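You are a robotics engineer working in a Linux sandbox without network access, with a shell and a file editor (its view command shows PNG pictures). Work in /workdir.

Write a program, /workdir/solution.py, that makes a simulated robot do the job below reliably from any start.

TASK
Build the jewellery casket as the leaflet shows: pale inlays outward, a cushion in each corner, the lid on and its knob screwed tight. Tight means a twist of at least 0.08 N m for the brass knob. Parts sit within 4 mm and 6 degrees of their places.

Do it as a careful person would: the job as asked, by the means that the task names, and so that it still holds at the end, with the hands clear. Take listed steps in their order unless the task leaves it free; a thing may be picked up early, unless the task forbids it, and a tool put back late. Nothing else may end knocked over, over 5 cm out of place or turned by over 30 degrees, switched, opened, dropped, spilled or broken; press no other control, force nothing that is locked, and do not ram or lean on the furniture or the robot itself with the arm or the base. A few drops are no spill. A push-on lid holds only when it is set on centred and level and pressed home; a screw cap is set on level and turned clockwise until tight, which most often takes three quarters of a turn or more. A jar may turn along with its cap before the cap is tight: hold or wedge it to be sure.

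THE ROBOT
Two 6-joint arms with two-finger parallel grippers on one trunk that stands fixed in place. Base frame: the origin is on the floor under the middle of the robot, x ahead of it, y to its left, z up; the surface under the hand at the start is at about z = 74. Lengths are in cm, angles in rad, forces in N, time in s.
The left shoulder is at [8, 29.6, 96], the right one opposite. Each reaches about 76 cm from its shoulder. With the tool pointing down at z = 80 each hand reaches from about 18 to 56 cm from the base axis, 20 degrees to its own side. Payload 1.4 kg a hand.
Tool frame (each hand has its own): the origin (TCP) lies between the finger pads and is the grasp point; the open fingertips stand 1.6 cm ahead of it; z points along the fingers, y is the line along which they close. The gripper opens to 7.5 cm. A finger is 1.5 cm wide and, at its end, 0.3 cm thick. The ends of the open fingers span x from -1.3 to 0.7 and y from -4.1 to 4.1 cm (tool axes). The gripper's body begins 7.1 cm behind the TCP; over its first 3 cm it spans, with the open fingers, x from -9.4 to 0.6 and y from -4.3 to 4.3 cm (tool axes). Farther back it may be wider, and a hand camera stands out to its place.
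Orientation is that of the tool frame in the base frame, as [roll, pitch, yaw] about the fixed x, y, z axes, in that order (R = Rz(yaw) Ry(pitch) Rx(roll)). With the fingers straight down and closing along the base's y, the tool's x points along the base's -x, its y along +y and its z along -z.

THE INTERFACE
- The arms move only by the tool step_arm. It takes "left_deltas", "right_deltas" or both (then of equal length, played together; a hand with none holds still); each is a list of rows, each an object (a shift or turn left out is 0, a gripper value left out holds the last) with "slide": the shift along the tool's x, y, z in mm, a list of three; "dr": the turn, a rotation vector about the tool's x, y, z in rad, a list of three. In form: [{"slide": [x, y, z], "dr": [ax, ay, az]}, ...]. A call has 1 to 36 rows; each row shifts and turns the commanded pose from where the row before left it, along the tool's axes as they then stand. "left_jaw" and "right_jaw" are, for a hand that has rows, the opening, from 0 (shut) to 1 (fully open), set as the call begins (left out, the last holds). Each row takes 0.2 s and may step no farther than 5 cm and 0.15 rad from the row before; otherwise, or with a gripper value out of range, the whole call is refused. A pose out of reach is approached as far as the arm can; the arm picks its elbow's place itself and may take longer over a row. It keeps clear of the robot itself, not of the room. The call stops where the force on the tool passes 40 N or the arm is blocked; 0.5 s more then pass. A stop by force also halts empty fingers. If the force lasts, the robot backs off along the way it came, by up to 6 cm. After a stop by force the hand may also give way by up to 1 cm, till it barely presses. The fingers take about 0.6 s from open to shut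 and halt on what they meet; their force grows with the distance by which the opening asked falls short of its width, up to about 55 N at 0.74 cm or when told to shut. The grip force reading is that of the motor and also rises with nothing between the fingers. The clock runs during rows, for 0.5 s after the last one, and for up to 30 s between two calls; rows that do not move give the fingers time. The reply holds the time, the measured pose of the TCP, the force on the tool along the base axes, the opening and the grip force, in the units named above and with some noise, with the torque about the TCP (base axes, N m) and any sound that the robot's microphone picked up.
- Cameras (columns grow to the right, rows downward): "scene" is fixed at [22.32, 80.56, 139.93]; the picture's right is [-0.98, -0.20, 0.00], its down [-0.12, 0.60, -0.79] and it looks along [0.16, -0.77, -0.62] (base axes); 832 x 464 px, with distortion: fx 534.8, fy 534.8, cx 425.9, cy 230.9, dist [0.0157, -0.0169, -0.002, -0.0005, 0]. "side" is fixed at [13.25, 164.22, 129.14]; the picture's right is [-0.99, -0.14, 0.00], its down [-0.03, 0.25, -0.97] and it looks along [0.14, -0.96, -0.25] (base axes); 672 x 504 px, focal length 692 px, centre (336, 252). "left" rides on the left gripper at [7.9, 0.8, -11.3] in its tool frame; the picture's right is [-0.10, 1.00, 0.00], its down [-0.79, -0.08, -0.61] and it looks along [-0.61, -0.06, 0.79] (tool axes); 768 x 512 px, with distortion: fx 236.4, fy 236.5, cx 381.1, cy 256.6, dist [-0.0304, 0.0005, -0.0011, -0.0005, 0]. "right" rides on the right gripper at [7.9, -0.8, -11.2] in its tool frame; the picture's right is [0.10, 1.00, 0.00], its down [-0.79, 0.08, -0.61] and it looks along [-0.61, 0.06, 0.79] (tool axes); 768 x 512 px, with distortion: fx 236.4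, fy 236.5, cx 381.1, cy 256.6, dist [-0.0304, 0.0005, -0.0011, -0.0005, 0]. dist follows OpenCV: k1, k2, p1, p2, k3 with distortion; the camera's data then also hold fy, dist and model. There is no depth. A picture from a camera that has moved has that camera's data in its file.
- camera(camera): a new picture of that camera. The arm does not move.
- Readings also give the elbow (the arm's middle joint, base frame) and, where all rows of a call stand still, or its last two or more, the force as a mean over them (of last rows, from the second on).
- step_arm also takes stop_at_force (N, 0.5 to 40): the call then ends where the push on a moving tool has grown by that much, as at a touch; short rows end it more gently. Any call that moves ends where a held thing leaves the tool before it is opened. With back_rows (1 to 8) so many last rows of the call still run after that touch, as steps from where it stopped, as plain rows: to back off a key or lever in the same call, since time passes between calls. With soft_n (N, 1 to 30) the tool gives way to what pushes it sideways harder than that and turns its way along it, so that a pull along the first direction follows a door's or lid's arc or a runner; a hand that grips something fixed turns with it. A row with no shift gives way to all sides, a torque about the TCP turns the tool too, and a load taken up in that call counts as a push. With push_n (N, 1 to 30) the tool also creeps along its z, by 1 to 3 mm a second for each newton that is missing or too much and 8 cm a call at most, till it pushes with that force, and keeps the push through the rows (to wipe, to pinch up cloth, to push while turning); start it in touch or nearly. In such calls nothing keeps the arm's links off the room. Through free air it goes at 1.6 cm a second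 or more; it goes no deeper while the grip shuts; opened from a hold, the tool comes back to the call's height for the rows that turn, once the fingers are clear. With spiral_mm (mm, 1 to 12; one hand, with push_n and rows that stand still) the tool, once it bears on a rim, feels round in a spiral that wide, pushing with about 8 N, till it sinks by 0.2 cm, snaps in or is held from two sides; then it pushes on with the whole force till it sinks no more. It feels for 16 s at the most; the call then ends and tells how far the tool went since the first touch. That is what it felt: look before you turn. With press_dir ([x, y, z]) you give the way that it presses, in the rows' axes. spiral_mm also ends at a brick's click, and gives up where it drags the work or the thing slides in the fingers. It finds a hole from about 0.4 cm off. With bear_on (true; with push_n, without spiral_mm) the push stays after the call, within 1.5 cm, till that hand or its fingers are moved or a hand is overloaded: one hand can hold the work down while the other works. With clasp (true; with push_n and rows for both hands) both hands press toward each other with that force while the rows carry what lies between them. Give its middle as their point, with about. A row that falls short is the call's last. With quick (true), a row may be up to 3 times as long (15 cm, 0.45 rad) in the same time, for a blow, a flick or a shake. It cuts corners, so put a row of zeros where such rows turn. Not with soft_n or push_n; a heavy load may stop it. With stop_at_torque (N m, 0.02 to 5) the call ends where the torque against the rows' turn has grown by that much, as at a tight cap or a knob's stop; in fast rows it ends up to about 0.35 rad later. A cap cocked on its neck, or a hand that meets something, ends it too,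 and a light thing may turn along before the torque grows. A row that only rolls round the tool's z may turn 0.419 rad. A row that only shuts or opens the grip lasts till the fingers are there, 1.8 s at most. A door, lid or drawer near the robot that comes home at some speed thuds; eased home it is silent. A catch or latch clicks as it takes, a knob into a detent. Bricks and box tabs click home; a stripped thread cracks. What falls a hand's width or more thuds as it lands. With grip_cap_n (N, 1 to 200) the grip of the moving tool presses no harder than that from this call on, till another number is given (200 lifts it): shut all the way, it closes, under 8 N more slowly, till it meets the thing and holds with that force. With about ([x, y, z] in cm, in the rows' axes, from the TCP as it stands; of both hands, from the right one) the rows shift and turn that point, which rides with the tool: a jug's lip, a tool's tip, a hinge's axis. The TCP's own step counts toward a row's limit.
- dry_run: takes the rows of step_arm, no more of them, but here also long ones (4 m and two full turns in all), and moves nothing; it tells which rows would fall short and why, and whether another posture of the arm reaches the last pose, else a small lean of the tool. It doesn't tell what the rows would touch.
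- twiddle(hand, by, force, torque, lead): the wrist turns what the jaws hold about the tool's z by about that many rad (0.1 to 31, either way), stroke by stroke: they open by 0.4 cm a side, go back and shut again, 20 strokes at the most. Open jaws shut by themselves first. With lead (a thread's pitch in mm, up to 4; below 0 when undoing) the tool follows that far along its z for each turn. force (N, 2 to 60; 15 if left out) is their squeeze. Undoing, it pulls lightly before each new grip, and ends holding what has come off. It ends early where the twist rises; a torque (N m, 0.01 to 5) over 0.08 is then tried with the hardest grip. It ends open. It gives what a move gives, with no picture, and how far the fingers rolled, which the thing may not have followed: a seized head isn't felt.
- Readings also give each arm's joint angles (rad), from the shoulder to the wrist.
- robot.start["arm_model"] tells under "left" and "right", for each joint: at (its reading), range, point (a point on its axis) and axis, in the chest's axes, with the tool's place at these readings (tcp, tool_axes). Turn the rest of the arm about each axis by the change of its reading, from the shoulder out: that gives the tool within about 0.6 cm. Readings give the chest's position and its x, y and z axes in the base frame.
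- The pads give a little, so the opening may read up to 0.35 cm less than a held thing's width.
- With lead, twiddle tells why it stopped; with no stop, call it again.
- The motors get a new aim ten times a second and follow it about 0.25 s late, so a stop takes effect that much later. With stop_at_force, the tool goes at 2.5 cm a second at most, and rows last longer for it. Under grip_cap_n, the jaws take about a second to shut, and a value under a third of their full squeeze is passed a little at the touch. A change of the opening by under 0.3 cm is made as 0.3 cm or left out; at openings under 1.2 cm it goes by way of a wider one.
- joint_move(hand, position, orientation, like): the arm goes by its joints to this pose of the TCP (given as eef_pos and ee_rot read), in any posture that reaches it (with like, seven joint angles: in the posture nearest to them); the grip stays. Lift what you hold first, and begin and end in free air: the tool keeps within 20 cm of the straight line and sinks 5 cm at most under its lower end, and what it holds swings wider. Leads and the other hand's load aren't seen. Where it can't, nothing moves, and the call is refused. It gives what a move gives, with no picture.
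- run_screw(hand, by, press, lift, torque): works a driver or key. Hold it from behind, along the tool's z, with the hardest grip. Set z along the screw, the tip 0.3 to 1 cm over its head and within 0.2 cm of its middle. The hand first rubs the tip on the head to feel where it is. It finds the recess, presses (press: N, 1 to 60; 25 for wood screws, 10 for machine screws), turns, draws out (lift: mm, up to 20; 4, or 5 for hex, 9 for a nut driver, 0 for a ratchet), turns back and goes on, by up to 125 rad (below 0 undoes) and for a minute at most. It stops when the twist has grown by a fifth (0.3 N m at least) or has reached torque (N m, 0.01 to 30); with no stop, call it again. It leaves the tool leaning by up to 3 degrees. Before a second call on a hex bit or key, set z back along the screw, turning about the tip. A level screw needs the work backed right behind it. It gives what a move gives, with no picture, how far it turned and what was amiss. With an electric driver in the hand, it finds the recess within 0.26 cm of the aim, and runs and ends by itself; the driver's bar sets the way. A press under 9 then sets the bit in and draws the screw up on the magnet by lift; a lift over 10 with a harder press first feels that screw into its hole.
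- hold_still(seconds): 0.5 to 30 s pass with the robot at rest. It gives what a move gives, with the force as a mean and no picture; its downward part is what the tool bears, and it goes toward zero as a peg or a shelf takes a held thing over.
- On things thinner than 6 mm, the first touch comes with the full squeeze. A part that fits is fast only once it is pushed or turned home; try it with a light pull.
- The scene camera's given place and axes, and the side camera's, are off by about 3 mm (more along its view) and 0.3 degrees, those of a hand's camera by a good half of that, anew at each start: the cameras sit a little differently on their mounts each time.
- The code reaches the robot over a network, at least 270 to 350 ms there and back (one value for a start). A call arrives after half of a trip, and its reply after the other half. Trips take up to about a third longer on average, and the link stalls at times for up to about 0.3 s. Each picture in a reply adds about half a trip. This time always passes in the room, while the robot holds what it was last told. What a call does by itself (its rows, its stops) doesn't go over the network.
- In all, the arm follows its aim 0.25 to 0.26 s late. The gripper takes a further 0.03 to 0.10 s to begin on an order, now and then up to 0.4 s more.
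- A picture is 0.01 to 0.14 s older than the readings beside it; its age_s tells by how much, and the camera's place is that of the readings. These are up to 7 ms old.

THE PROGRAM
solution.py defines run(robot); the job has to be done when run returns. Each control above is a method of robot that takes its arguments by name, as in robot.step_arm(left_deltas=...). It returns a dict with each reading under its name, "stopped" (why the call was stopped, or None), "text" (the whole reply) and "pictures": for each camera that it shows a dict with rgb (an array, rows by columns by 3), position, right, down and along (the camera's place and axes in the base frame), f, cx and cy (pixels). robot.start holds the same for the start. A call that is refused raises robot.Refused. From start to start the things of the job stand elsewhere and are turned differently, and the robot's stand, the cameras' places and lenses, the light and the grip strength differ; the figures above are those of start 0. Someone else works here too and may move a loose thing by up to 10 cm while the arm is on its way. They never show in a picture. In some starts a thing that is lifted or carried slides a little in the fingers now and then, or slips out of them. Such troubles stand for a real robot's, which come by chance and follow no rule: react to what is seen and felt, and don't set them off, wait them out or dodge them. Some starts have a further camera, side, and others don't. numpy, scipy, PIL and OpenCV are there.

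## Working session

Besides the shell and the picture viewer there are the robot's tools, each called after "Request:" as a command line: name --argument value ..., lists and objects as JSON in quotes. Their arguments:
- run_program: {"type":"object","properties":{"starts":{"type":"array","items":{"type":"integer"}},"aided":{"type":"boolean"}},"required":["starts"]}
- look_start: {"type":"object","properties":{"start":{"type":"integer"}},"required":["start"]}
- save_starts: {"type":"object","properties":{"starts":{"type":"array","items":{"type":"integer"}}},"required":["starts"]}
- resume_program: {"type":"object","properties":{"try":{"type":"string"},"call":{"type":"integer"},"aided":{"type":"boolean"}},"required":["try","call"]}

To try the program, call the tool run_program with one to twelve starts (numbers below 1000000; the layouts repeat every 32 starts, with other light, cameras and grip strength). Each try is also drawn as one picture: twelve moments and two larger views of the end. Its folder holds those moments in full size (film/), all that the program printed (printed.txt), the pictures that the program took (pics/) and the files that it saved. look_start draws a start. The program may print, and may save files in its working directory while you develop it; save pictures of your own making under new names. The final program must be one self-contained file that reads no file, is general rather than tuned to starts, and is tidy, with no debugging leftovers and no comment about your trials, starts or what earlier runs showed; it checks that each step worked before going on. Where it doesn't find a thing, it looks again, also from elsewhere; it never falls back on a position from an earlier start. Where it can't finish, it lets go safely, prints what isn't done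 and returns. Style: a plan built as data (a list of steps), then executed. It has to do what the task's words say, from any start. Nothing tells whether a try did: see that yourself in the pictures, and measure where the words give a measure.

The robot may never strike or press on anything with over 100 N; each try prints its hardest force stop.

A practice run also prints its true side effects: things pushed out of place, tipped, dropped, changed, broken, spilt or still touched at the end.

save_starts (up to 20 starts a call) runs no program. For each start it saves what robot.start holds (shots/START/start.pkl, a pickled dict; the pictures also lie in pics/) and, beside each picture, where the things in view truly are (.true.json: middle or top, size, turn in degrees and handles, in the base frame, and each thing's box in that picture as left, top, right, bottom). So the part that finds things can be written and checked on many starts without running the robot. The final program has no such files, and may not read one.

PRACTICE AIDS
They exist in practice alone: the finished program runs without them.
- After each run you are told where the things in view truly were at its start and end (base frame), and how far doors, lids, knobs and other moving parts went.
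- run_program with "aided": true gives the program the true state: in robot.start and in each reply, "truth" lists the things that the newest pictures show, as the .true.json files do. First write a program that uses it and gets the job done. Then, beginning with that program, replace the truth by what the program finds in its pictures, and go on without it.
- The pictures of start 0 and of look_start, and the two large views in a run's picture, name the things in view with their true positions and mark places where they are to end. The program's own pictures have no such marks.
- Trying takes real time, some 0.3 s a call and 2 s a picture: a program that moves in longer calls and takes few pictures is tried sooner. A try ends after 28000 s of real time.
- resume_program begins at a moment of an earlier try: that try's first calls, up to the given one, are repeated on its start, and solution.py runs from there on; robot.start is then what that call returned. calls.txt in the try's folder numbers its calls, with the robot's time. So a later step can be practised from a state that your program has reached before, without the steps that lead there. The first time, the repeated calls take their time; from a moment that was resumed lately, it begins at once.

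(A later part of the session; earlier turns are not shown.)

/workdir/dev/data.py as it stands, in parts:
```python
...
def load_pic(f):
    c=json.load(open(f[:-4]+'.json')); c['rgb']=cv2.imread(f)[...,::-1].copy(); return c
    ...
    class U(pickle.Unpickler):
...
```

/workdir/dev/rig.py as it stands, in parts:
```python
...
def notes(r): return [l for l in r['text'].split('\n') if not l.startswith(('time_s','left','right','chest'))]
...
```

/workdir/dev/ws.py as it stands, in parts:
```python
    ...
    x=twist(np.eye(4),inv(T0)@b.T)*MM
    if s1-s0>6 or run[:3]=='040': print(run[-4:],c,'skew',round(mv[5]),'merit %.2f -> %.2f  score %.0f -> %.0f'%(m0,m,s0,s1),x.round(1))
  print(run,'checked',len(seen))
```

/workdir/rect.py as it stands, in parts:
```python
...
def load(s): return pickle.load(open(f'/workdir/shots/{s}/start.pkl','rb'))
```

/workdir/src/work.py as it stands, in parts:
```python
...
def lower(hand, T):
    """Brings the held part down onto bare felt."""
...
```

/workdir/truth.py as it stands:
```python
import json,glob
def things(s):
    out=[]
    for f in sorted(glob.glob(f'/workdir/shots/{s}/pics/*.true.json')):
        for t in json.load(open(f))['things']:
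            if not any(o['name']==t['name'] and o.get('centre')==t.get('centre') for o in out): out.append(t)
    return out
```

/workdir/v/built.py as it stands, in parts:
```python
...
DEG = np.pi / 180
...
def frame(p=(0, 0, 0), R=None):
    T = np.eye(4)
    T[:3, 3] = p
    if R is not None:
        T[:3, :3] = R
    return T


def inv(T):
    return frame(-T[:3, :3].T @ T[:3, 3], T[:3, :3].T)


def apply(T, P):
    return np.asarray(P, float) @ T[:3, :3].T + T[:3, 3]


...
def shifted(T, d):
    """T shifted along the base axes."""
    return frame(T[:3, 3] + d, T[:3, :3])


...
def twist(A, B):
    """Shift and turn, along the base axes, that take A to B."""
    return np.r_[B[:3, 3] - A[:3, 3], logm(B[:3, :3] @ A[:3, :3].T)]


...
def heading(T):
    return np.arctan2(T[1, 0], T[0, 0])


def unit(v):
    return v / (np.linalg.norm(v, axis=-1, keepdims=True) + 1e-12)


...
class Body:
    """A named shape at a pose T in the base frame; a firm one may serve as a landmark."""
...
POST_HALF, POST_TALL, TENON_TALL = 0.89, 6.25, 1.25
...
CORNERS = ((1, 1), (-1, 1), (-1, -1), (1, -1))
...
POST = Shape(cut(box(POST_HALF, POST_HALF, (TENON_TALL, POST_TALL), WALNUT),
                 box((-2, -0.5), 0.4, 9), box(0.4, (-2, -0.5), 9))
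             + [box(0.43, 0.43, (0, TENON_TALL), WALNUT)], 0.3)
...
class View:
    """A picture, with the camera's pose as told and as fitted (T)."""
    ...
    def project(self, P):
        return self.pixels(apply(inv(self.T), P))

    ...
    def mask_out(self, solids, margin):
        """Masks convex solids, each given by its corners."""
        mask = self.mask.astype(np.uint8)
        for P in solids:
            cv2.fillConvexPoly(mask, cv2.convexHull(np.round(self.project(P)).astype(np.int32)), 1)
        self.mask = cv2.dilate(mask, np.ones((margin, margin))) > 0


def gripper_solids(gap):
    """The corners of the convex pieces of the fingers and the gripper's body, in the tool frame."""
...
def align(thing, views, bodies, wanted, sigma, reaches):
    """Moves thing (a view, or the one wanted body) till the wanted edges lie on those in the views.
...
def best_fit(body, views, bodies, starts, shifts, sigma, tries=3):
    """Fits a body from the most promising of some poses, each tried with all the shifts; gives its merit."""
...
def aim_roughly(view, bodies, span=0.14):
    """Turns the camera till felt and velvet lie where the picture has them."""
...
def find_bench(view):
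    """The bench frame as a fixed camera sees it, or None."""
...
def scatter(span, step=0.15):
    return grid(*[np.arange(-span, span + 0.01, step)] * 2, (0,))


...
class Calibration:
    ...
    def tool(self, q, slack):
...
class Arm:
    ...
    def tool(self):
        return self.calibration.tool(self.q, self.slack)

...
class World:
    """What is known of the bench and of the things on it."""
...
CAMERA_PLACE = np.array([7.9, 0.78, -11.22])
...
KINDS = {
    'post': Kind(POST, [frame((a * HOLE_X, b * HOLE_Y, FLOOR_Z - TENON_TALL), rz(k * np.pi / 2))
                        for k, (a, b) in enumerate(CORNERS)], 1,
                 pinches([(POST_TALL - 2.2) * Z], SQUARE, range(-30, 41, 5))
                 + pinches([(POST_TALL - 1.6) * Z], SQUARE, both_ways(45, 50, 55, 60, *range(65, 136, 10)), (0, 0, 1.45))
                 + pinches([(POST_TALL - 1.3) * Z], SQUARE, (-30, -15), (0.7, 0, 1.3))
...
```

View /workdir/v/a.png

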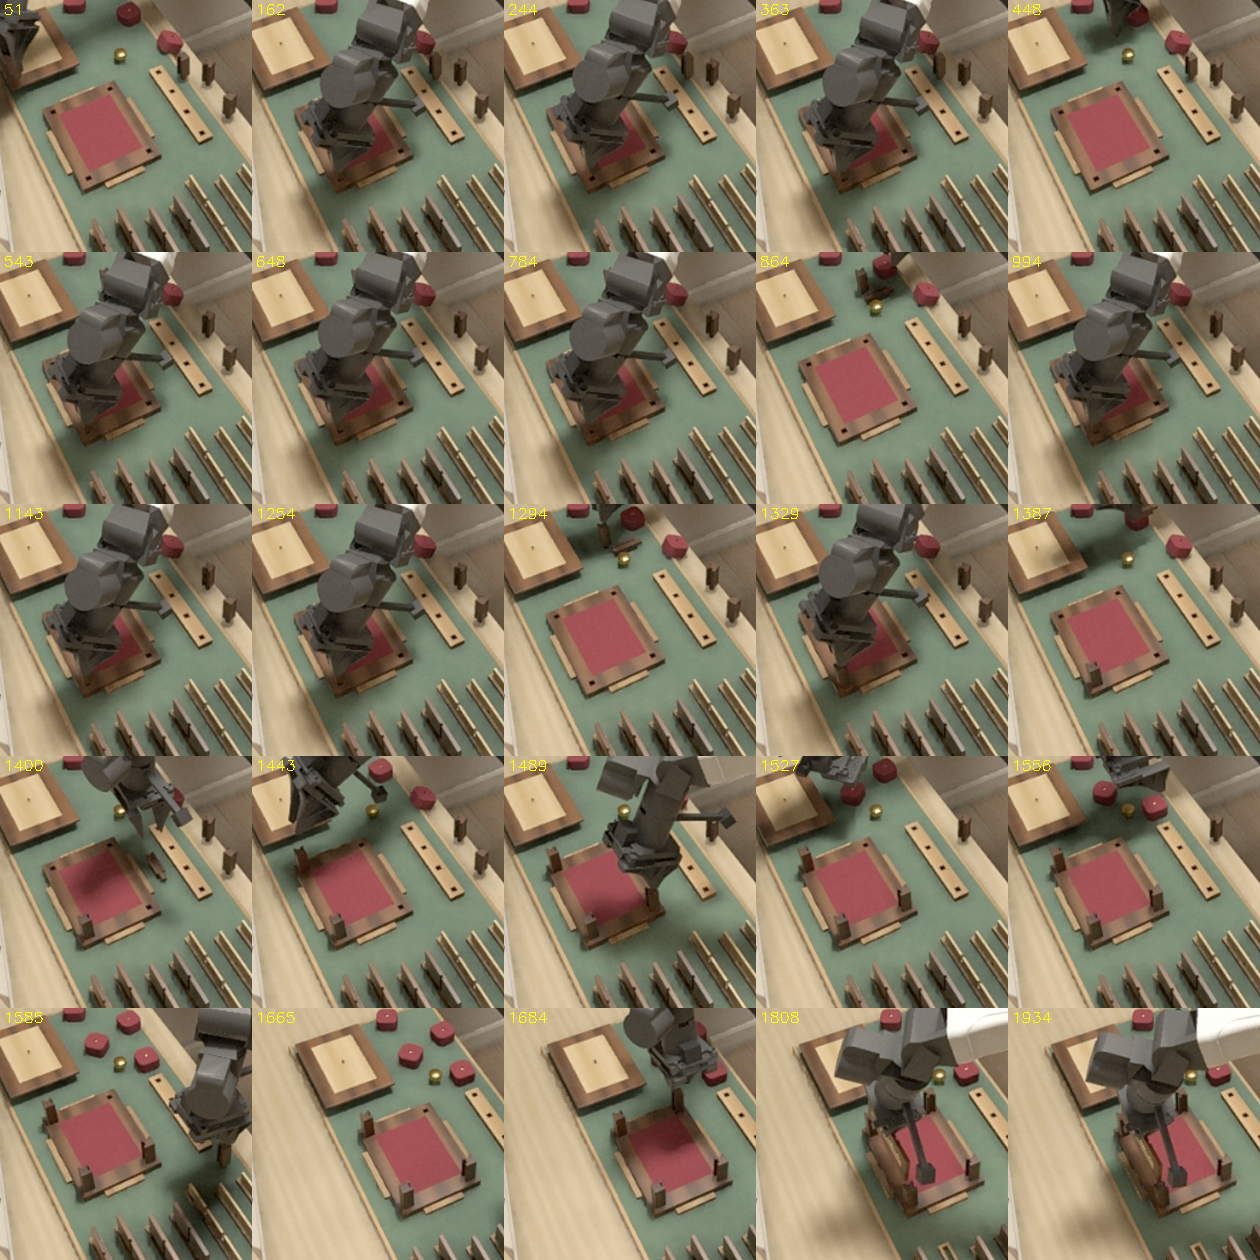

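```bash
cd /workdir; python dev/sheet.py 041_start6029 right 60.6 -2 77.5 5 6 54:250; cp v/a.png v/a1.png;  python dev/sheet.py 041_start6029 scene 60.6 -2 78.5 5 6 54:1340; cp v/a.png v/a2.png; grep -c . runs/041_start6029/calls.txt; sed -n 50,130p runs/041_start6029/calls.txt | awk '{printf "%s ", substr($4,1,1)}'
```

```text
27
42
2814
c c d s c c s c c s s s s s c s s s s s s s s c s s s s s s s c s s s s s s s s s s c s s s c s s s s s c s s c c s s s s c s s s s s s s s s c s s s s s c s s s 
```

View /workdir/v/a1.png

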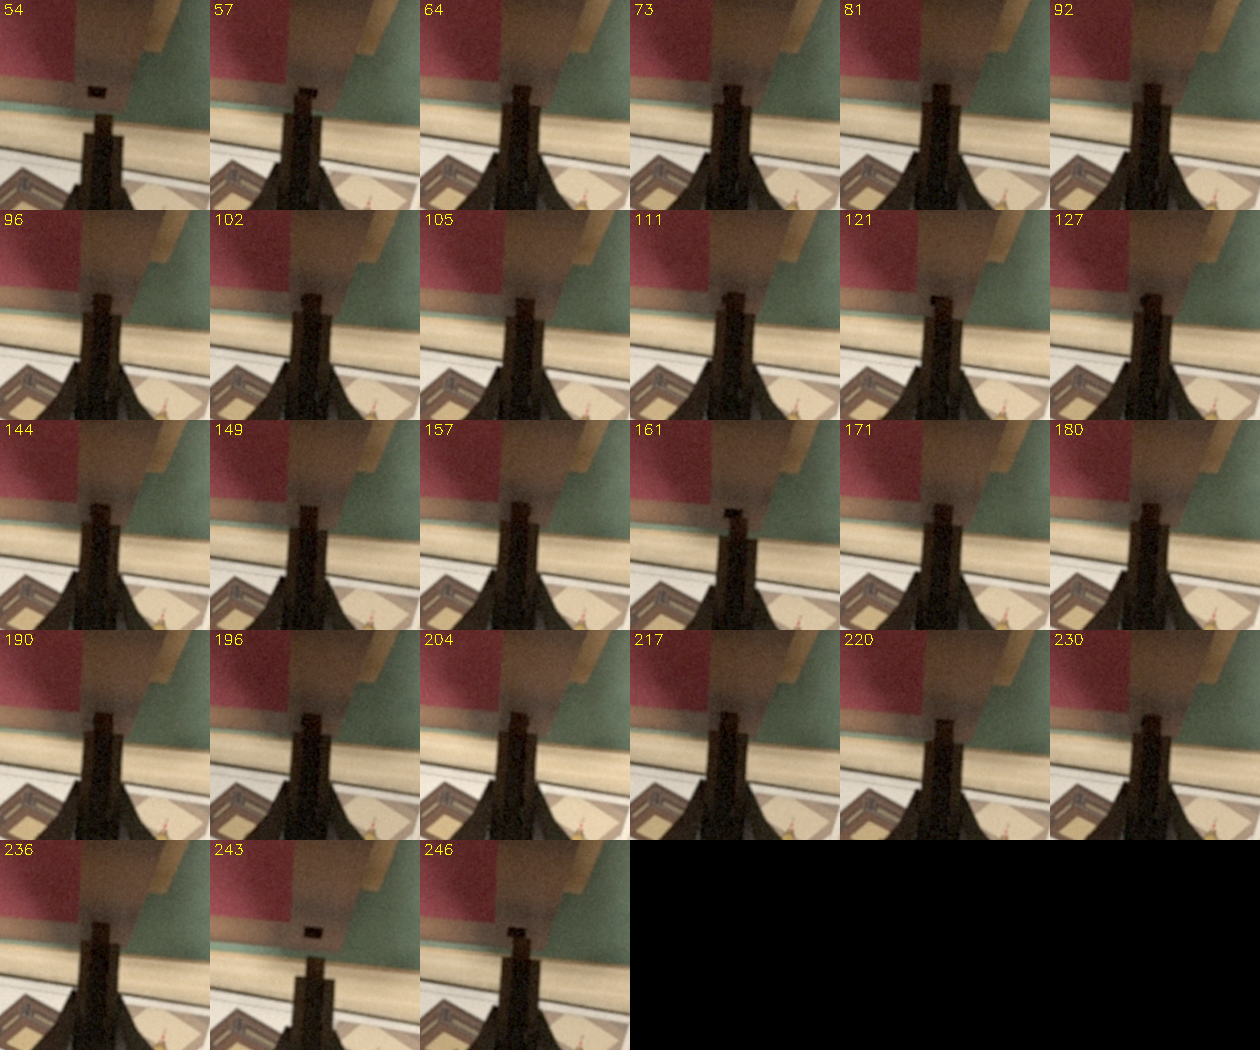

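```bash
cd /workdir; python dev/sheet.py 041_start6029 scene 60.6 -2 78 4 4 55 58 107 162 220 247 543 648 994 1143 1315 1329
```

```text
12
```

View /workdir/v/a.png

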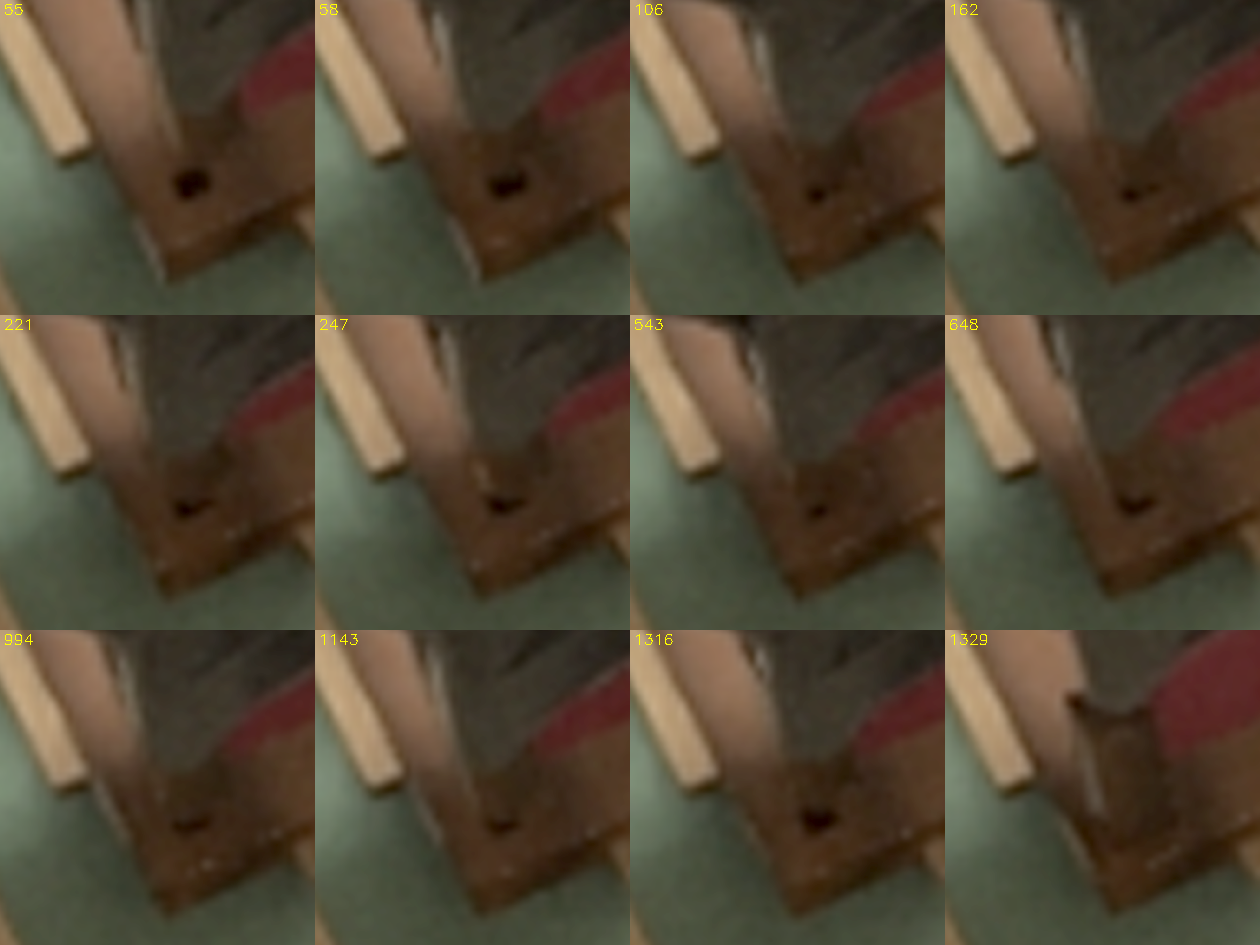

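```bash
cd /workdir/dev; sed -n 1,8p data.py; cat > off.py <<'EOF'
"""Offline views of a run without notes."""
from data import *
from work import *
STATE['quiet']=True
def pics_of(run):
    d=f'/workdir/runs/{run}'
    cams=[int(l.split()[0]) for l in open(d+'/calls.txt') if l.split()[-1]=='camera']
    files=sorted((f for f in glob.glob(d+'/pics/*.png') if not f.split('/')[-1].startswith('000')),key=lambda f:int(f.split('/')[-1].split('_')[0]))
    return dict(zip(cams,files))
def hand_view(f,W,gap=1.7,guess=None):
    v=View(load_pic(f)); side=1 if 'left' in f else -1
    R=np.array([[-0.10*side,1,0],[-0.79,-0.08*side,-0.61],[-0.61,-0.06*side,0.79]]).T; U,_,V=np.linalg.svd(R)
    mount=frame(CAMERA_PLACE*(1,side,1),U@V); tool=v.told@inv(mount)
    v.mask_out([apply(tool,P) for P in gripper_solids(gap)],9)
    firm=[b for b in W.bodies if b.firm]
    if guess is None: aim_roughly(v,W.bodies)
    else: v.T=guess@v.told
    v.share=align(v,[v],W.bodies,firm,[1,1,1,.1,.1,.1],(24,12,6,3,2,2)); v.tool=v.T@inv(mount); return v
EOF
cat > e_tmp.py <<'EOF'
from off import *
F=pics_of('041_start6029'); S=find_bench(View(load_pic(F[1]))); W=World(S); print(S[:2,3],heading(S)/DEG)
seat=S@KINDS['post'].seats[0]; entry=shifted(seat,TENON_TALL*Z); tiles=[]; g=None
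for c in (54,57,64,73,81,92,96,102,111,121,127,144):
    v=hand_view(F[c],W,guess=g); g=v.T@inv(v.told)
    b=Body('post',POST,entry); m=best_fit(b,[v],W.bodies+[b],[entry],scatter(0.45,0.05),[.1,.1,.002,.02,.02,.01]) if c>57 else 0
    sight=unit(entry[:3,3]-v.T[:3,3])
    print(c,np.round(v.share,2),'merit %.2f'%m,(twist(entry,b.T)*MM).round(1),'sight',sight.round(2),'tool',(v.tool[:3,3]-entry[:3,3]).round(2),v.tool[:3,2].round(2))
    u=v.project(entry[:3,3]); k=9; M=np.array([[k,0,157-k*u[0]],[0,k,120-k*u[1]]]); t=cv2.warpAffine((255*(v.rgb/255)**.5).astype(np.uint8)[...,::-1],M,(315,315),flags=cv2.INTER_CUBIC)
    hole=v.project(apply(entry,np.c_[np.array(CORNERS)*.47,np.zeros(4)]))@M[:,:2].T+M[:,2]
    for p in hole: cv2.circle(t,tuple(np.round(p).astype(int)),2,(0,255,255),-1)
    cv2.putText(t,str(c),(3,14),0,0.5,(0,255,255),1); tiles.append(t)
cv2.imwrite('../v/a.png',np.vstack([np.hstack(tiles[i:i+4]) for i in (0,4,8)]))
EOF
python e_tmp.py
```

```text
from dbg import *
from hand import *
import glob,os,sys,json
sys.path.insert(0,'/workdir')
from truth import things
STATE['quiet']=True
def load_pic(f):
    c=json.load(open(f[:-4]+'.json')); c['rgb']=cv2.imread(f)[...,::-1].copy(); return c
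[54.381 -9.624] -0.21061137589410345
54 [  0.86 453.  ] merit 0.00 [0. 0. 0. 0. 0. 0.] sight [ 0.82  0.03 -0.57] tool [-0.78  0.34  6.39] [ 0.65  0.01 -0.76]
57 [  0.82 421.  ] merit 0.00 [0. 0. 0. 0. 0. 0.] sight [ 0.84  0.05 -0.54] tool [-0.46 -0.23  5.21] [ 0.64 -0.   -0.77]
64 [  0.82 416.  ] merit 0.33 [-0.9 -0.4  0.   0.6  0.3  0. ] sight [ 0.85  0.05 -0.52] tool [-0.37 -0.08  4.74] [ 0.64  0.   -0.77]
73 [  0.81 410.  ] merit 0.31 [-1.  -0.2  0.   0.5  0.2 -0. ] sight [ 0.85  0.05 -0.52] tool [-0.38 -0.06  4.74] [ 0.64  0.   -0.77]
81 [  0.82 416.  ] merit 0.30 [-1.3 -0.2  0.   0.2  0.5  0. ] sight [ 0.85  0.05 -0.52] tool [-0.4  -0.06  4.73] [ 0.64  0.   -0.77]
92 [  0.8 411. ] merit 0.30 [-1.4 -0.   0.   0.6  0.3 -0. ] sight [ 0.85  0.05 -0.52] tool [-0.43 -0.05  4.73] [ 0.63  0.   -0.77]
96 [  0.8 407. ] merit 0.30 [-1.3  0.   0.   0.1  0.6 -0. ] sight [ 0.85  0.05 -0.52] tool [-0.4  -0.04  4.72] [ 0.63  0.   -0.77]
102 [  0.8 413. ] merit 0.30 [-1.7  0.5  0.   0.3  0.5 -0. ] sight [ 0.85  0.05 -0.52] tool [-0.46 -0.01  4.73] [ 0.63  0.01 -0.77]
111 [  0.82 429.  ] merit 0.30 [-2.6  1.8  0.   0.7  0.6 -0.1] sight [ 0.85  0.04 -0.52] tool [-0.52  0.08  4.72] [ 0.63  0.01 -0.77]
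121 [  0.81 412.  ] merit 0.29 [ 2.9  2.1 -0.   0.5  0.  -0. ] sight [ 0.85  0.04 -0.53] tool [-0.4   0.1   4.92] [ 0.64  0.01 -0.77]
127 [  0.79 406.  ] merit 0.31 [-1.7  1.   0.   0.7  0.6 -0. ] sight [ 0.85  0.05 -0.52] tool [-0.47  0.02  4.72] [ 0.64  0.01 -0.77]
144 [  0.79 404.  ] merit 0.30 [-1.7  0.6  0.   0.4  0.5 -0. ] sight [ 0.85  0.05 -0.52] tool [-0.45 -0.03  4.71] [ 0.63  0.01 -0.77]
```

View /workdir/v/a.png

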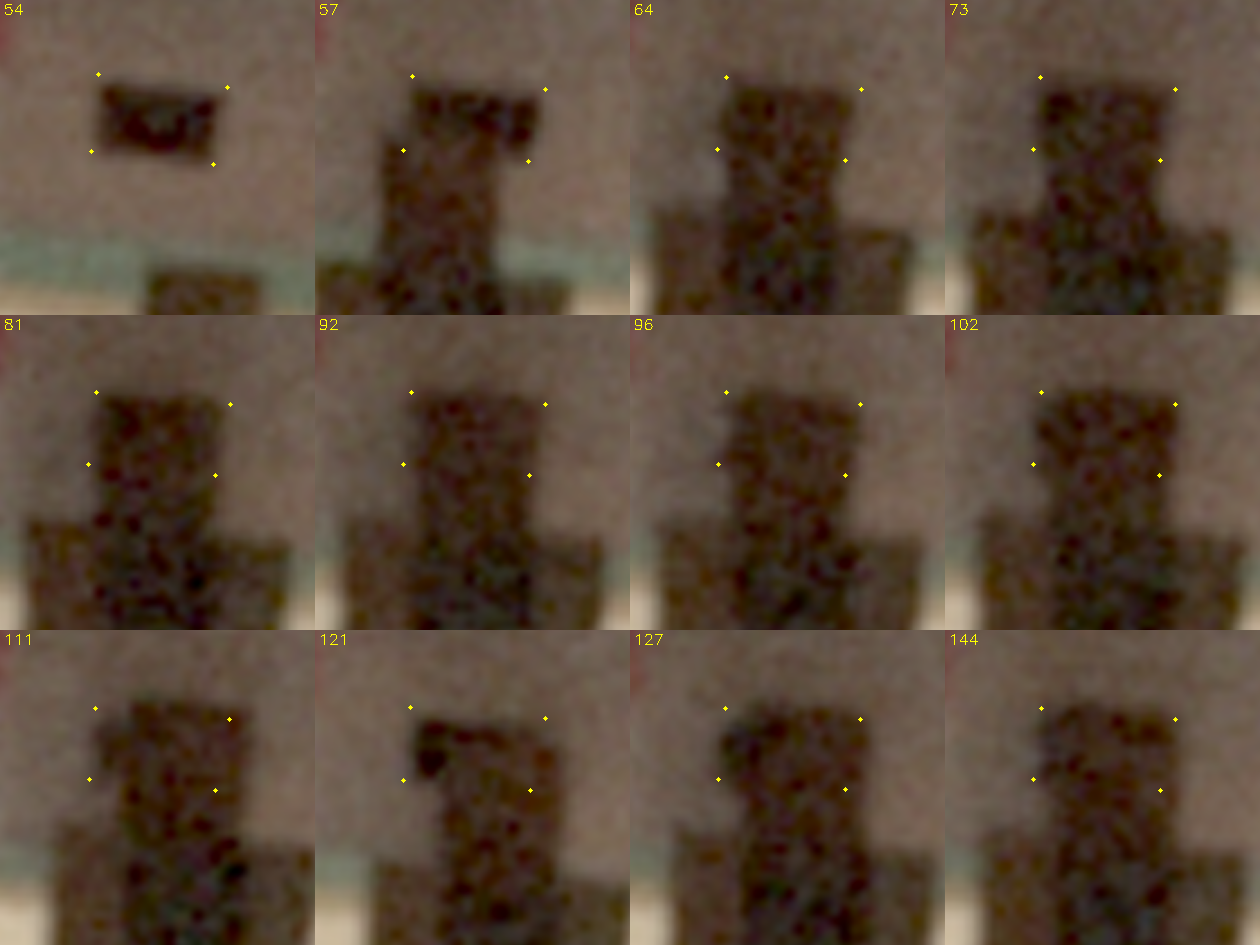

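```bash
cd /workdir/dev; cat > e_tmp.py <<'EOF'
from data import *
rows=[]
for d in sorted(glob.glob('/workdir/runs/03[1-9]_*')+glob.glob('/workdir/runs/040*')):
    if not os.path.exists(d+'/log.pkl'): continue
    N=pickle.load(open(d+'/log.pkl','rb'))['notes']; cur=None; cam=None
    for c,a,k in N:
        if a[0]=='look': cam=k['T']
        if a[0]=='insert': cur=dict(name=a[1],run=d[-13:],c=c,L=[]); rows.append(cur)
        if a[0]=='landed' and cur and a[1] is not None and isinstance(a[1],str) and a[1]=='wish':
            T=k['pose']; s=unit(T[:3,3]-cam[:3,3])@T[:3,:3]; cur['L'].append((a[4][:3],s)); cur['ok']=False
        if a[0]=='sunk' and cur and a[2]<8: cur['ok']=True
P=[r for r in rows if r['name']=='post' and r['L']]
print(len(P))
for r in sorted(P,key=lambda r:r['L'][0][1][2]):
    s=r['L'][0][1]; u=unit(s[:2]); el=np.degrees(np.arcsin(-s[2]))
    if len(r['L'])>1 or el<45: print(r['run'],r['c'],'elev %2.0f'%el,r['ok'],len(r['L']),' '.join('(%.1f %.1f z%.1f)'%(p[:2]@u,p[:2]@(-u[1],u[0]),p[2]) for p,_ in r['L'][:7]))
EOF
python e_tmp.py 2>&1 | cut -c1-200; python - <<'EOF'
import json,glob
f=glob.glob('/workdir/shots/0/pics/*scene*.true.json') or glob.glob('/workdir/shots/0/**/*.true.json',recursive=True)
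j=json.load(open(f[0])); L=j if isinstance(j,list) else j.get('things',j)
for t in L:
    if 'cushion' in str(t) or 'place' in str(t).lower(): print(str(t)[:330])
EOF
```

```text
165
039_start5016 473 elev 82 True 2 (1.0 0.7 z-3.2) (-0.3 0.9 z-3.6)
040_start5016 1434 elev 80 False 20 (0.4 -2.0 z-0.1) (0.6 -3.1 z0.0) (-0.2 -1.8 z0.0) (-0.5 -0.2 z-0.4) (0.6 -3.2 z0.1) (0.2 -0.9 z-0.5) (0.4 -2.6 z0.1)
040_start5016 633 elev 80 False 20 (0.2 0.3 z-0.9) (-0.3 -1.5 z-0.4) (0.4 1.6 z-0.5) (-0.6 2.9 z-0.4) (-1.6 -0.8 z-0.5) (-0.6 -0.3 z-0.2) (-0.4 1.7 z-0.5)
040_start5016 354 elev 80 False 20 (0.2 0.9 z-0.2) (0.0 0.4 z-0.7) (1.9 2.0 z0.1) (0.8 -1.0 z-0.5) (0.0 -0.5 z-0.5) (-0.5 -1.1 z-0.2) (-0.7 -0.6 z-0.8)
040_start5016 1139 elev 80 False 20 (0.2 -0.8 z-0.6) (-0.3 -0.3 z-0.7) (-0.2 0.3 z-0.7) (0.4 -0.3 z-0.7) (0.7 0.1 z-0.7) (-0.3 0.0 z-0.8) (0.9 1.0 z-0.5)
032_start3039 98 elev 79 True 2 (-0.1 0.6 z-1.3) (0.0 0.3 z-1.8)
039_start5010 193 elev 79 True 4 (0.8 2.2 z0.1) (0.7 -1.9 z-0.0) (0.0 -1.8 z-0.0) (0.2 -0.4 z-1.3)
032_start3011 55 elev 77 True 2 (-0.1 -0.4 z-1.2) (0.6 -0.5 z-1.2)
034_start4000 184 elev 72 True 2 (0.0 -1.3 z2.7) (0.1 0.3 z-4.9)
031_start2016 511 elev 71 True 30 (0.4 -0.0 z0.4) (0.5 0.0 z0.4) (0.4 -0.3 z0.4) (0.5 0.3 z0.4) (-1.0 0.1 z0.4) (0.8 0.1 z0.4) (-1.4 -0.3 z0.2)
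039_start5007 91 elev 71 True 2 (-0.5 -1.0 z-1.4) (0.9 -0.7 z-5.5)
034_start4009 331 elev 67 True 2 (-0.6 -0.6 z-1.6) (-0.2 -0.2 z-1.9)
031_start2025 318 elev 64 True 2 (-0.7 0.2 z-0.5) (0.8 -0.9 z-1.2)
032_start3014 276 elev 64 True 3 (-0.1 0.3 z-0.4) (0.2 0.0 z-0.7) (0.1 -0.2 z-0.7)
031_start2018 534 elev 64 True 2 (-0.7 0.3 z-0.5) (-0.1 -0.2 z-1.2)
031_start2022 254 elev 64 True 2 (-0.2 -0.1 z-0.9) (0.3 0.3 z-5.6)
031_start2022 295 elev 64 False 17 (-1.3 -1.1 z-3.1) (0.2 -1.2 z-3.0) (0.5 -0.5 z-3.1) (-1.5 -0.3 z-3.1) (0.8 -0.2 z-3.3) (-1.7 0.4 z-3.1) (-0.3 -0.1 z-3.1)
032_start3014 224 elev 64 True 4 (0.1 -0.1 z-1.2) (-0.1 -0.2 z-1.1) (-0.4 0.7 z-0.8) (-0.0 0.5 z-1.2)
033_start4019 167 elev 64 True 2 (-0.4 0.1 z0.1) (0.3 0.2 z-0.5)
034_start4021 403 elev 63 True 2 (-0.1 -1.4 z-0.0) (-0.3 0.1 z-0.5)
034_start4024 167 elev 63 True 3 (0.5 1.0 z0.1) (0.7 -0.3 z0.0) (-1.2 0.1 z-2.7)
034_start4027 219 elev 61 True 2 (-1.4 -0.2 z-1.0) (-0.2 -0.9 z-1.6)
034_start4027 168 elev 61 True 2 (0.5 -0.3 z-0.7) (-0.6 0.4 z-0.7)
031_start2016 72 elev 60 True 7 (0.1 -0.8 z-1.1) (0.1 -0.6 z-1.1) (-0.5 -0.4 z-1.1) (-0.3 0.2 z-1.1) (0.2 0.1 z-1.2) (0.6 -0.4 z-1.2) (-1.1 1.3 z-1.5)
039_start5007 229 elev 60 True 2 (-0.8 -0.2 z-0.7) (-0.5 0.4 z-3.3)
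031_start2017 161 elev 60 True 2 (0.1 1.1 z0.1) (-0.5 -0.4 z-8.2)
031_start2023 363 elev 60 True 5 (-0.7 0.1 z-4.3) (-0.6 0.2 z-4.0) (1.5 -0.2 z1.6) (1.6 0.1 z1.6) (-0.7 0.2 z-3.0)
033_start4017 160 elev 60 True 3 (-0.3 0.1 z-1.0) (-0.0 -0.1 z-1.2) (0.2 -0.7 z-4.9)
031_start2025 536 elev 60 True 24 (-1.1 1.1 z-1.3) (-0.1 0.2 z-1.2) (0.0 -0.2 z-1.2) (0.3 0.3 z-1.3) (0.3 0.2 z-1.3) (0.2 0.1 z-1.3) (1.6 -0.2 z-1.3)
031_start2025 247 elev 60 True 4 (0.3 1.3 z-1.4) (0.2 0.8 z-1.4) (-0.5 -0.9 z-0.5) (1.0 0.4 z-1.2)
031_start2018 347 elev 56 True 2 (-0.2 0.2 z-1.2) (0.6 -0.5 z-2.0)
031_start2027 148 elev 56 True 2 (-1.6 0.5 z0.6) (0.1 0.4 z-4.0)
032_start3039 182 elev 56 True 2 (0.1 -0.0 z-0.9) (-0.3 -0.5 z-0.5)
034_start4021 298 elev 56 True 2 (-1.8 0.5 z0.1) (0.5 -1.1 z-0.4)
032_start3016 131 elev 55 True 5 (-0.5 -0.9 z-0.7) (-0.3 -0.7 z-0.8) (0.7 0.3 z-0.7) (0.5 0.7 z-0.3) (-0.1 -0.0 z-4.9)
031_start2017 204 elev 53 True 2 (1.8 0.9 z-0.3) (0.1 -0.0 z-2.6)
034_start4024 55 elev 53 True 2 (-1.3 1.5 z-1.1) (0.8 -0.5 z-2.2)
031_start2020 934 elev 52 False 40 (0.6 -0.6 z1.8) (-0.1 0.8 z1.2) (1.2 0.8 z1.2) (-0.3 -0.3 z1.7) (0.0 0.7 z1.2) (0.2 0.5 z1.4) (0.7 -1.5 z1.8)
032_start3036 178 elev 52 True 2 (-1.7 -0.2 z-0.0) (-0.6 0.7 z-0.6)
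034_start4020 98 elev 52 True 2 (0.3 -0.3 z-0.6) (-0.6 -0.2 z-0.4)
039_start5016 55 elev 52 True 2 (0.1 -0.4 z-0.9) (0.7 0.1 z-1.5)
039_start4998 171 elev 52 True 2 (-0.7 1.5 z0.4) (0.0 -0.5 z-0.6)
032_start3015 134 elev 49 True 3 (-0.1 -1.5 z-0.3) (-1.5 0.3 z-0.3) (0.1 -0.4 z-3.2)
031_start2020 405 elev 48 False 40 (-0.1 -1.6 z-3.2) (-0.9 -0.3 z-3.2) (-0.4 -0.1 z-3.2) (-0.2 -0.6 z-3.2) (0.2 0.6 z-3.1) (-0.2 0.1 z-3.3) (1.5 -1.1 z-3.2)
031_start2018 479 elev 48 True 2 (1.2 1.2 z-0.6) (0.2 0.1 z-0.9)
033_start4030 53 elev 48 True 2 (-1.6 -0.1 z0.0) (0.4 0.2 z0.4)
039_start4997 148 elev 48 True 2 (-0.7 -1.3 z0.2) (-0.1 -0.1 z-0.9)
031_start2037 269 elev 48 False 5 (-0.8 0.9 z-2.4) (-1.0 1.6 z-4.4) (-1.3 0.2 z-4.0) (-0.6 -0.2 z-2.8) (-0.8 -0.0 z-4.4)
031_start2037 54 elev 48 True 2 (0.6 -0.7 z-1.0) (-0.4 -0.7 z-1.0)
031_start2016 166 elev 48 True 24 (-0.2 -0.9 z-0.4) (0.1 0.2 z-0.4) (0.1 -0.2 z-0.5) (-0.1 0.3 z-0.6) (-0.7 -0.3 z-0.4) (0.6 -0.2 z-0.6) (0.2 -0.2 z-0.6)
034_start4021 149 elev 48 False 2 (-1.9 1.3 z-3.0) (-0.7 0.5 z-4.2)
034_start4021 188 elev 47 False 2 (-1.0 0.7 z-4.1) (-0.1 0.1 z-3.8)
031_start2026 148 elev 47 True 6 (-0.5 3.4 z0.2) (1.3 -0.8 z-0.2) (-0.6 -1.4 z0.2) (-1.2 -0.5 z0.2) (-0.1 -0.2 z-0.6) (0.3 0.5 z-4.7)
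039_start5010 141 elev 47 True 2 (-0.3 1.6 z-0.1) (0.4 -0.9 z-5.3)
032_start3033 91 elev 47 True 2 (-0.1 0.4 z-0.6) (0.3 -0.3 z-0.9)
032_start3016 88 elev 47 True 2 (0.7 -0.6 z1.8) (0.1 -0.2 z-2.0)
032_start3036 53 elev 44 True 2 (-1.0 -0.0 z-0.1) (1.4 0.2 z-1.3)
039_start5012 146 elev 44 True 1 (0.8 -0.2 z-0.9)
031_start2023 130 elev 44 True 1 (0.3 -0.9 z-1.0)
039_start5014 57 elev 44 True 6 (0.0 1.2 z-1.0) (0.1 0.4 z-1.1) (-0.9 -0.6 z-1.1) (0.2 0.3 z-1.2) (-2.1 1.6 z-1.1) (1.0 -0.4 z-1.8)
039_start5007 141 elev 44 True 1 (-0.1 0.3 z-3.1)
039_start5020 110 elev 44 True 5 (-1.1 1.1 z-0.0) (-2.0 -0.5 z-0.0) (1.1 0.5 z-0.4) (1.0 0.5 z-0.5) (0.4 0.0 z-0.8)
039_start5021 264 elev 44 True 5 (-0.1 -0.2 z1.5) (-0.1 -0.3 z1.4) (0.8 -0.3 z2.0) (0.7 0.1 z1.9) (0.1 0.6 z1.3)
039_start5008 170 elev 44 True 1 (0.3 0.2 z-1.2)
033_start4019 222 elev 44 True 1 (-0.1 0.0 z-4.8)
032_start3015 187 elev 44 True 1 (0.3 -0.6 z-1.1)
031_start2025 89 elev 44 True 1 (0.7 0.6 z-1.1)
032_start3011 103 elev 44 True 1 (0.2 -0.3 z-1.4)
033_start4017 53 elev 44 True 1 (-0.0 -0.4 z-0.8)
032_start3021 54 elev 44 True 2 (-0.7 0.1 z-0.4) (0.4 -0.4 z-1.4)
031_start2017 54 elev 44 True 1 (0.2 -0.7 z-1.2)
033_start4019 84 elev 44 True 1 (-0.6 0.0 z-4.8)
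034_start4009 82 elev 43 True 1 (0.7 0.6 z-0.9)
039_start5021 83 elev 40 True 1 (0.2 0.7 z-0.7)
031_start2026 244 elev 40 True 3 (-0.8 0.9 z-0.5) (0.0 -0.5 z-0.1) (-0.5 0.8 z-0.7)
039_start5007 185 elev 39 True 1 (0.6 0.6 z-5.7)
032_start3016 52 elev 39 True 1 (0.3 0.2 z-3.4)
033_start4030 117 elev 38 True 2 (-0.3 0.8 z-0.5) (0.4 -0.0 z-1.1)
031_start2027 54 elev 36 True 1 (0.6 -0.0 z-1.4)
039_start5012 383 elev 36 True 3 (-2.1 -2.4 z0.1) (0.8 0.2 z-0.9) (0.1 -0.0 z-1.0)
031_start2026 54 elev 35 True 1 (0.5 0.1 z-1.5)
033_start4012 97 elev 35 True 2 (-0.3 0.0 z-0.2) (0.8 0.2 z-1.1)
031_start2027 100 elev 35 True 2 (0.8 1.0 z0.3) (0.0 0.2 z-3.5)
039_start5010 55 elev 35 True 1 (0.5 0.3 z-1.0)
032_start3033 137 elev 35 True 1 (0.6 0.6 z-6.7)
032_start3039 144 elev 35 True 1 (-1.0 2.1 z-5.4)
032_start3033 349 elev 34 True 3 (-0.6 0.6 z-0.2) (-0.2 0.0 z-0.3) (0.8 0.1 z-1.2)
039_start5021 127 elev 31 True 2 (-0.3 0.0 z-0.5) (0.6 0.5 z0.1)
031_start2027 221 elev 31 True 1 (0.1 0.1 z-0.9)
031_start2020 52 elev 31 True 20 (0.3 0.1 z-0.1) (0.2 0.1 z-0.2) (-0.2 0.2 z-0.2) (-0.4 -1.6 z-0.3) (-0.1 0.2 z-0.3) (0.1 0.1 z-0.3) (0.3 0.1 z-0.2)
039_start4997 55 elev 31 True 2 (-0.4 -0.9 z-0.4) (0.1 0.1 z-0.4)
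039_start5020 57 elev 31 True 2 (0.6 -0.6 z-0.5) (0.1 -0.3 z-0.7)
032_start3021 102 elev 31 True 1 (0.4 -0.7 z-1.1)
033_start4019 126 elev 31 True 1 (-0.3 -0.4 z-3.0)
032_start3033 52 elev 31 True 1 (0.5 -0.1 z-0.8)
032_start3036 101 elev 30 True 1 (0.3 -0.3 z-0.9)
039_start4997 200 elev 30 True 2 (0.6 -0.5 z-0.4) (-0.2 -0.2 z-3.3)
031_start2020 364 elev 29 True 1 (-0.2 0.8 z-0.5)
031_start2017 95 elev 28 True 1 (0.9 0.2 z-1.2)
039_start5008 53 elev 24 True 7 (-0.5 0.7 z-0.3) (-0.7 0.5 z-0.3) (-0.4 -0.8 z-0.4) (-0.0 -0.4 z-0.3) (-0.4 -0.4 z-0.4) (-0.1 0.2 z-0.3) (2.2 0.5 z-1.3)
039_start4997 111 elev 24 True 1 (0.5 -0.3 z-0.7)
039_start5010 101 elev 21 True 1 (-0.1 -0.6 z-0.8)
031_start2026 96 elev 20 True 2 (-1.2 -0.5 z0.1) (0.5 0.6 z-0.7)
{'name': 'red velvet cushion', 'centre': [37.4, -18.9, 76.5], 'size': [4.3, 4.3, 2.8], 'yaw': 177.0, 'tilt': 0, 'foot_top_z': [75.1, 77.9], 'box': [437, 166, 456, 185]}
{'name': 'red velvet cushion', 'centre': [28.7, -28.7, 76.0], 'size': [4.3, 4.3, 2.8], 'yaw': 53.0, 'tilt': 18, 'foot_top_z': [73.8, 78.3], 'box': [479, 151, 502, 166]}
{'name': 'red velvet cushion', 'centre': [25.0, -7.8, 76.5], 'size': [4.3, 4.3, 2.8], 'yaw': 69.0, 'tilt': 0, 'foot_top_z': [75.1, 77.9], 'box': [485, 198, 511, 223]}
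{'name': 'red velvet cushion', 'centre': [23.4, 8.8, 76.2], 'size': [4.3, 4.3, 2.8], 'yaw': 131.0, 'tilt': 23, 'foot_top_z': [73.7, 78.6], 'box': [482, 252, 514, 281]}
```

```bash
cd /workdir/dev; cat > e_tmp2.py <<'EOF'
import glob,re,collections,numpy as np
R=collections.defaultdict(list)
for f in sorted(glob.glob('/workdir/runs/03[3-9]_*/notes.txt')):
    left=None
    for l in open(f):
        m=re.match(r'\[(\d+)\] left ([a-z ]+?) (-?[\d.]+) ',l)
        if m: left=(m[2],float(m[3]))
        m=re.match(r'\[(\d+)\] pressed ([a-z ]+?) ([\d.]+) (-?[\d.]+) ',l)
        if m and left and left[0]==m[2]: R[m[2]].append((left[1],float(m[4]))); left=None
for k,v in R.items():
    v=np.array(v); print(k,len(v),'merit',np.percentile(v[:,0],[0,5,25,50]).round(2),'high',np.sort(v[:,1])[:6].round(1),'.. max',v[:,1].max().round(1),'merit of the low ones',v[v[:,1]<-5.5,0])
EOF
python e_tmp2.py; cd ..; python dev/sheet.py 041_start6029 right 60 -17.7 80 6 4 1385:1450
```

```text
post 76 merit [0.1  0.17 0.31 0.34] high [-1.2 -0.7 -0.7 -0.6 -0.6 -0.5] .. max 1.3 merit of the low ones []
long panel 36 merit [-0.12 -0.07  0.06  0.19] high [-2.4 -1.9 -1.3 -0.9 -0.9 -0.7] .. max 1.2 merit of the low ones []
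short panel 36 merit [-0.07  0.04  0.16  0.22] high [-1.1 -0.6 -0.6 -0.6 -0.5 -0.5] .. max 1.2 merit of the low ones []
long divider 18 merit [0.37 0.38 0.39 0.42] high [-1.1 -0.5 -0.5 -0.3 -0.3 -0.3] .. max 0.8 merit of the low ones []
cross divider 36 merit [0.22 0.23 0.3  0.33] high [-0.9 -0.8 -0.7 -0.7 -0.7 -0.6] .. max 0.9 merit of the low ones []
cushion 9 merit [0.16 0.19 0.31 0.43] high [-0.5 -0.5 -0.4 -0.3 -0.3 -0.1] .. max 0.5 merit of the low ones []
14
```

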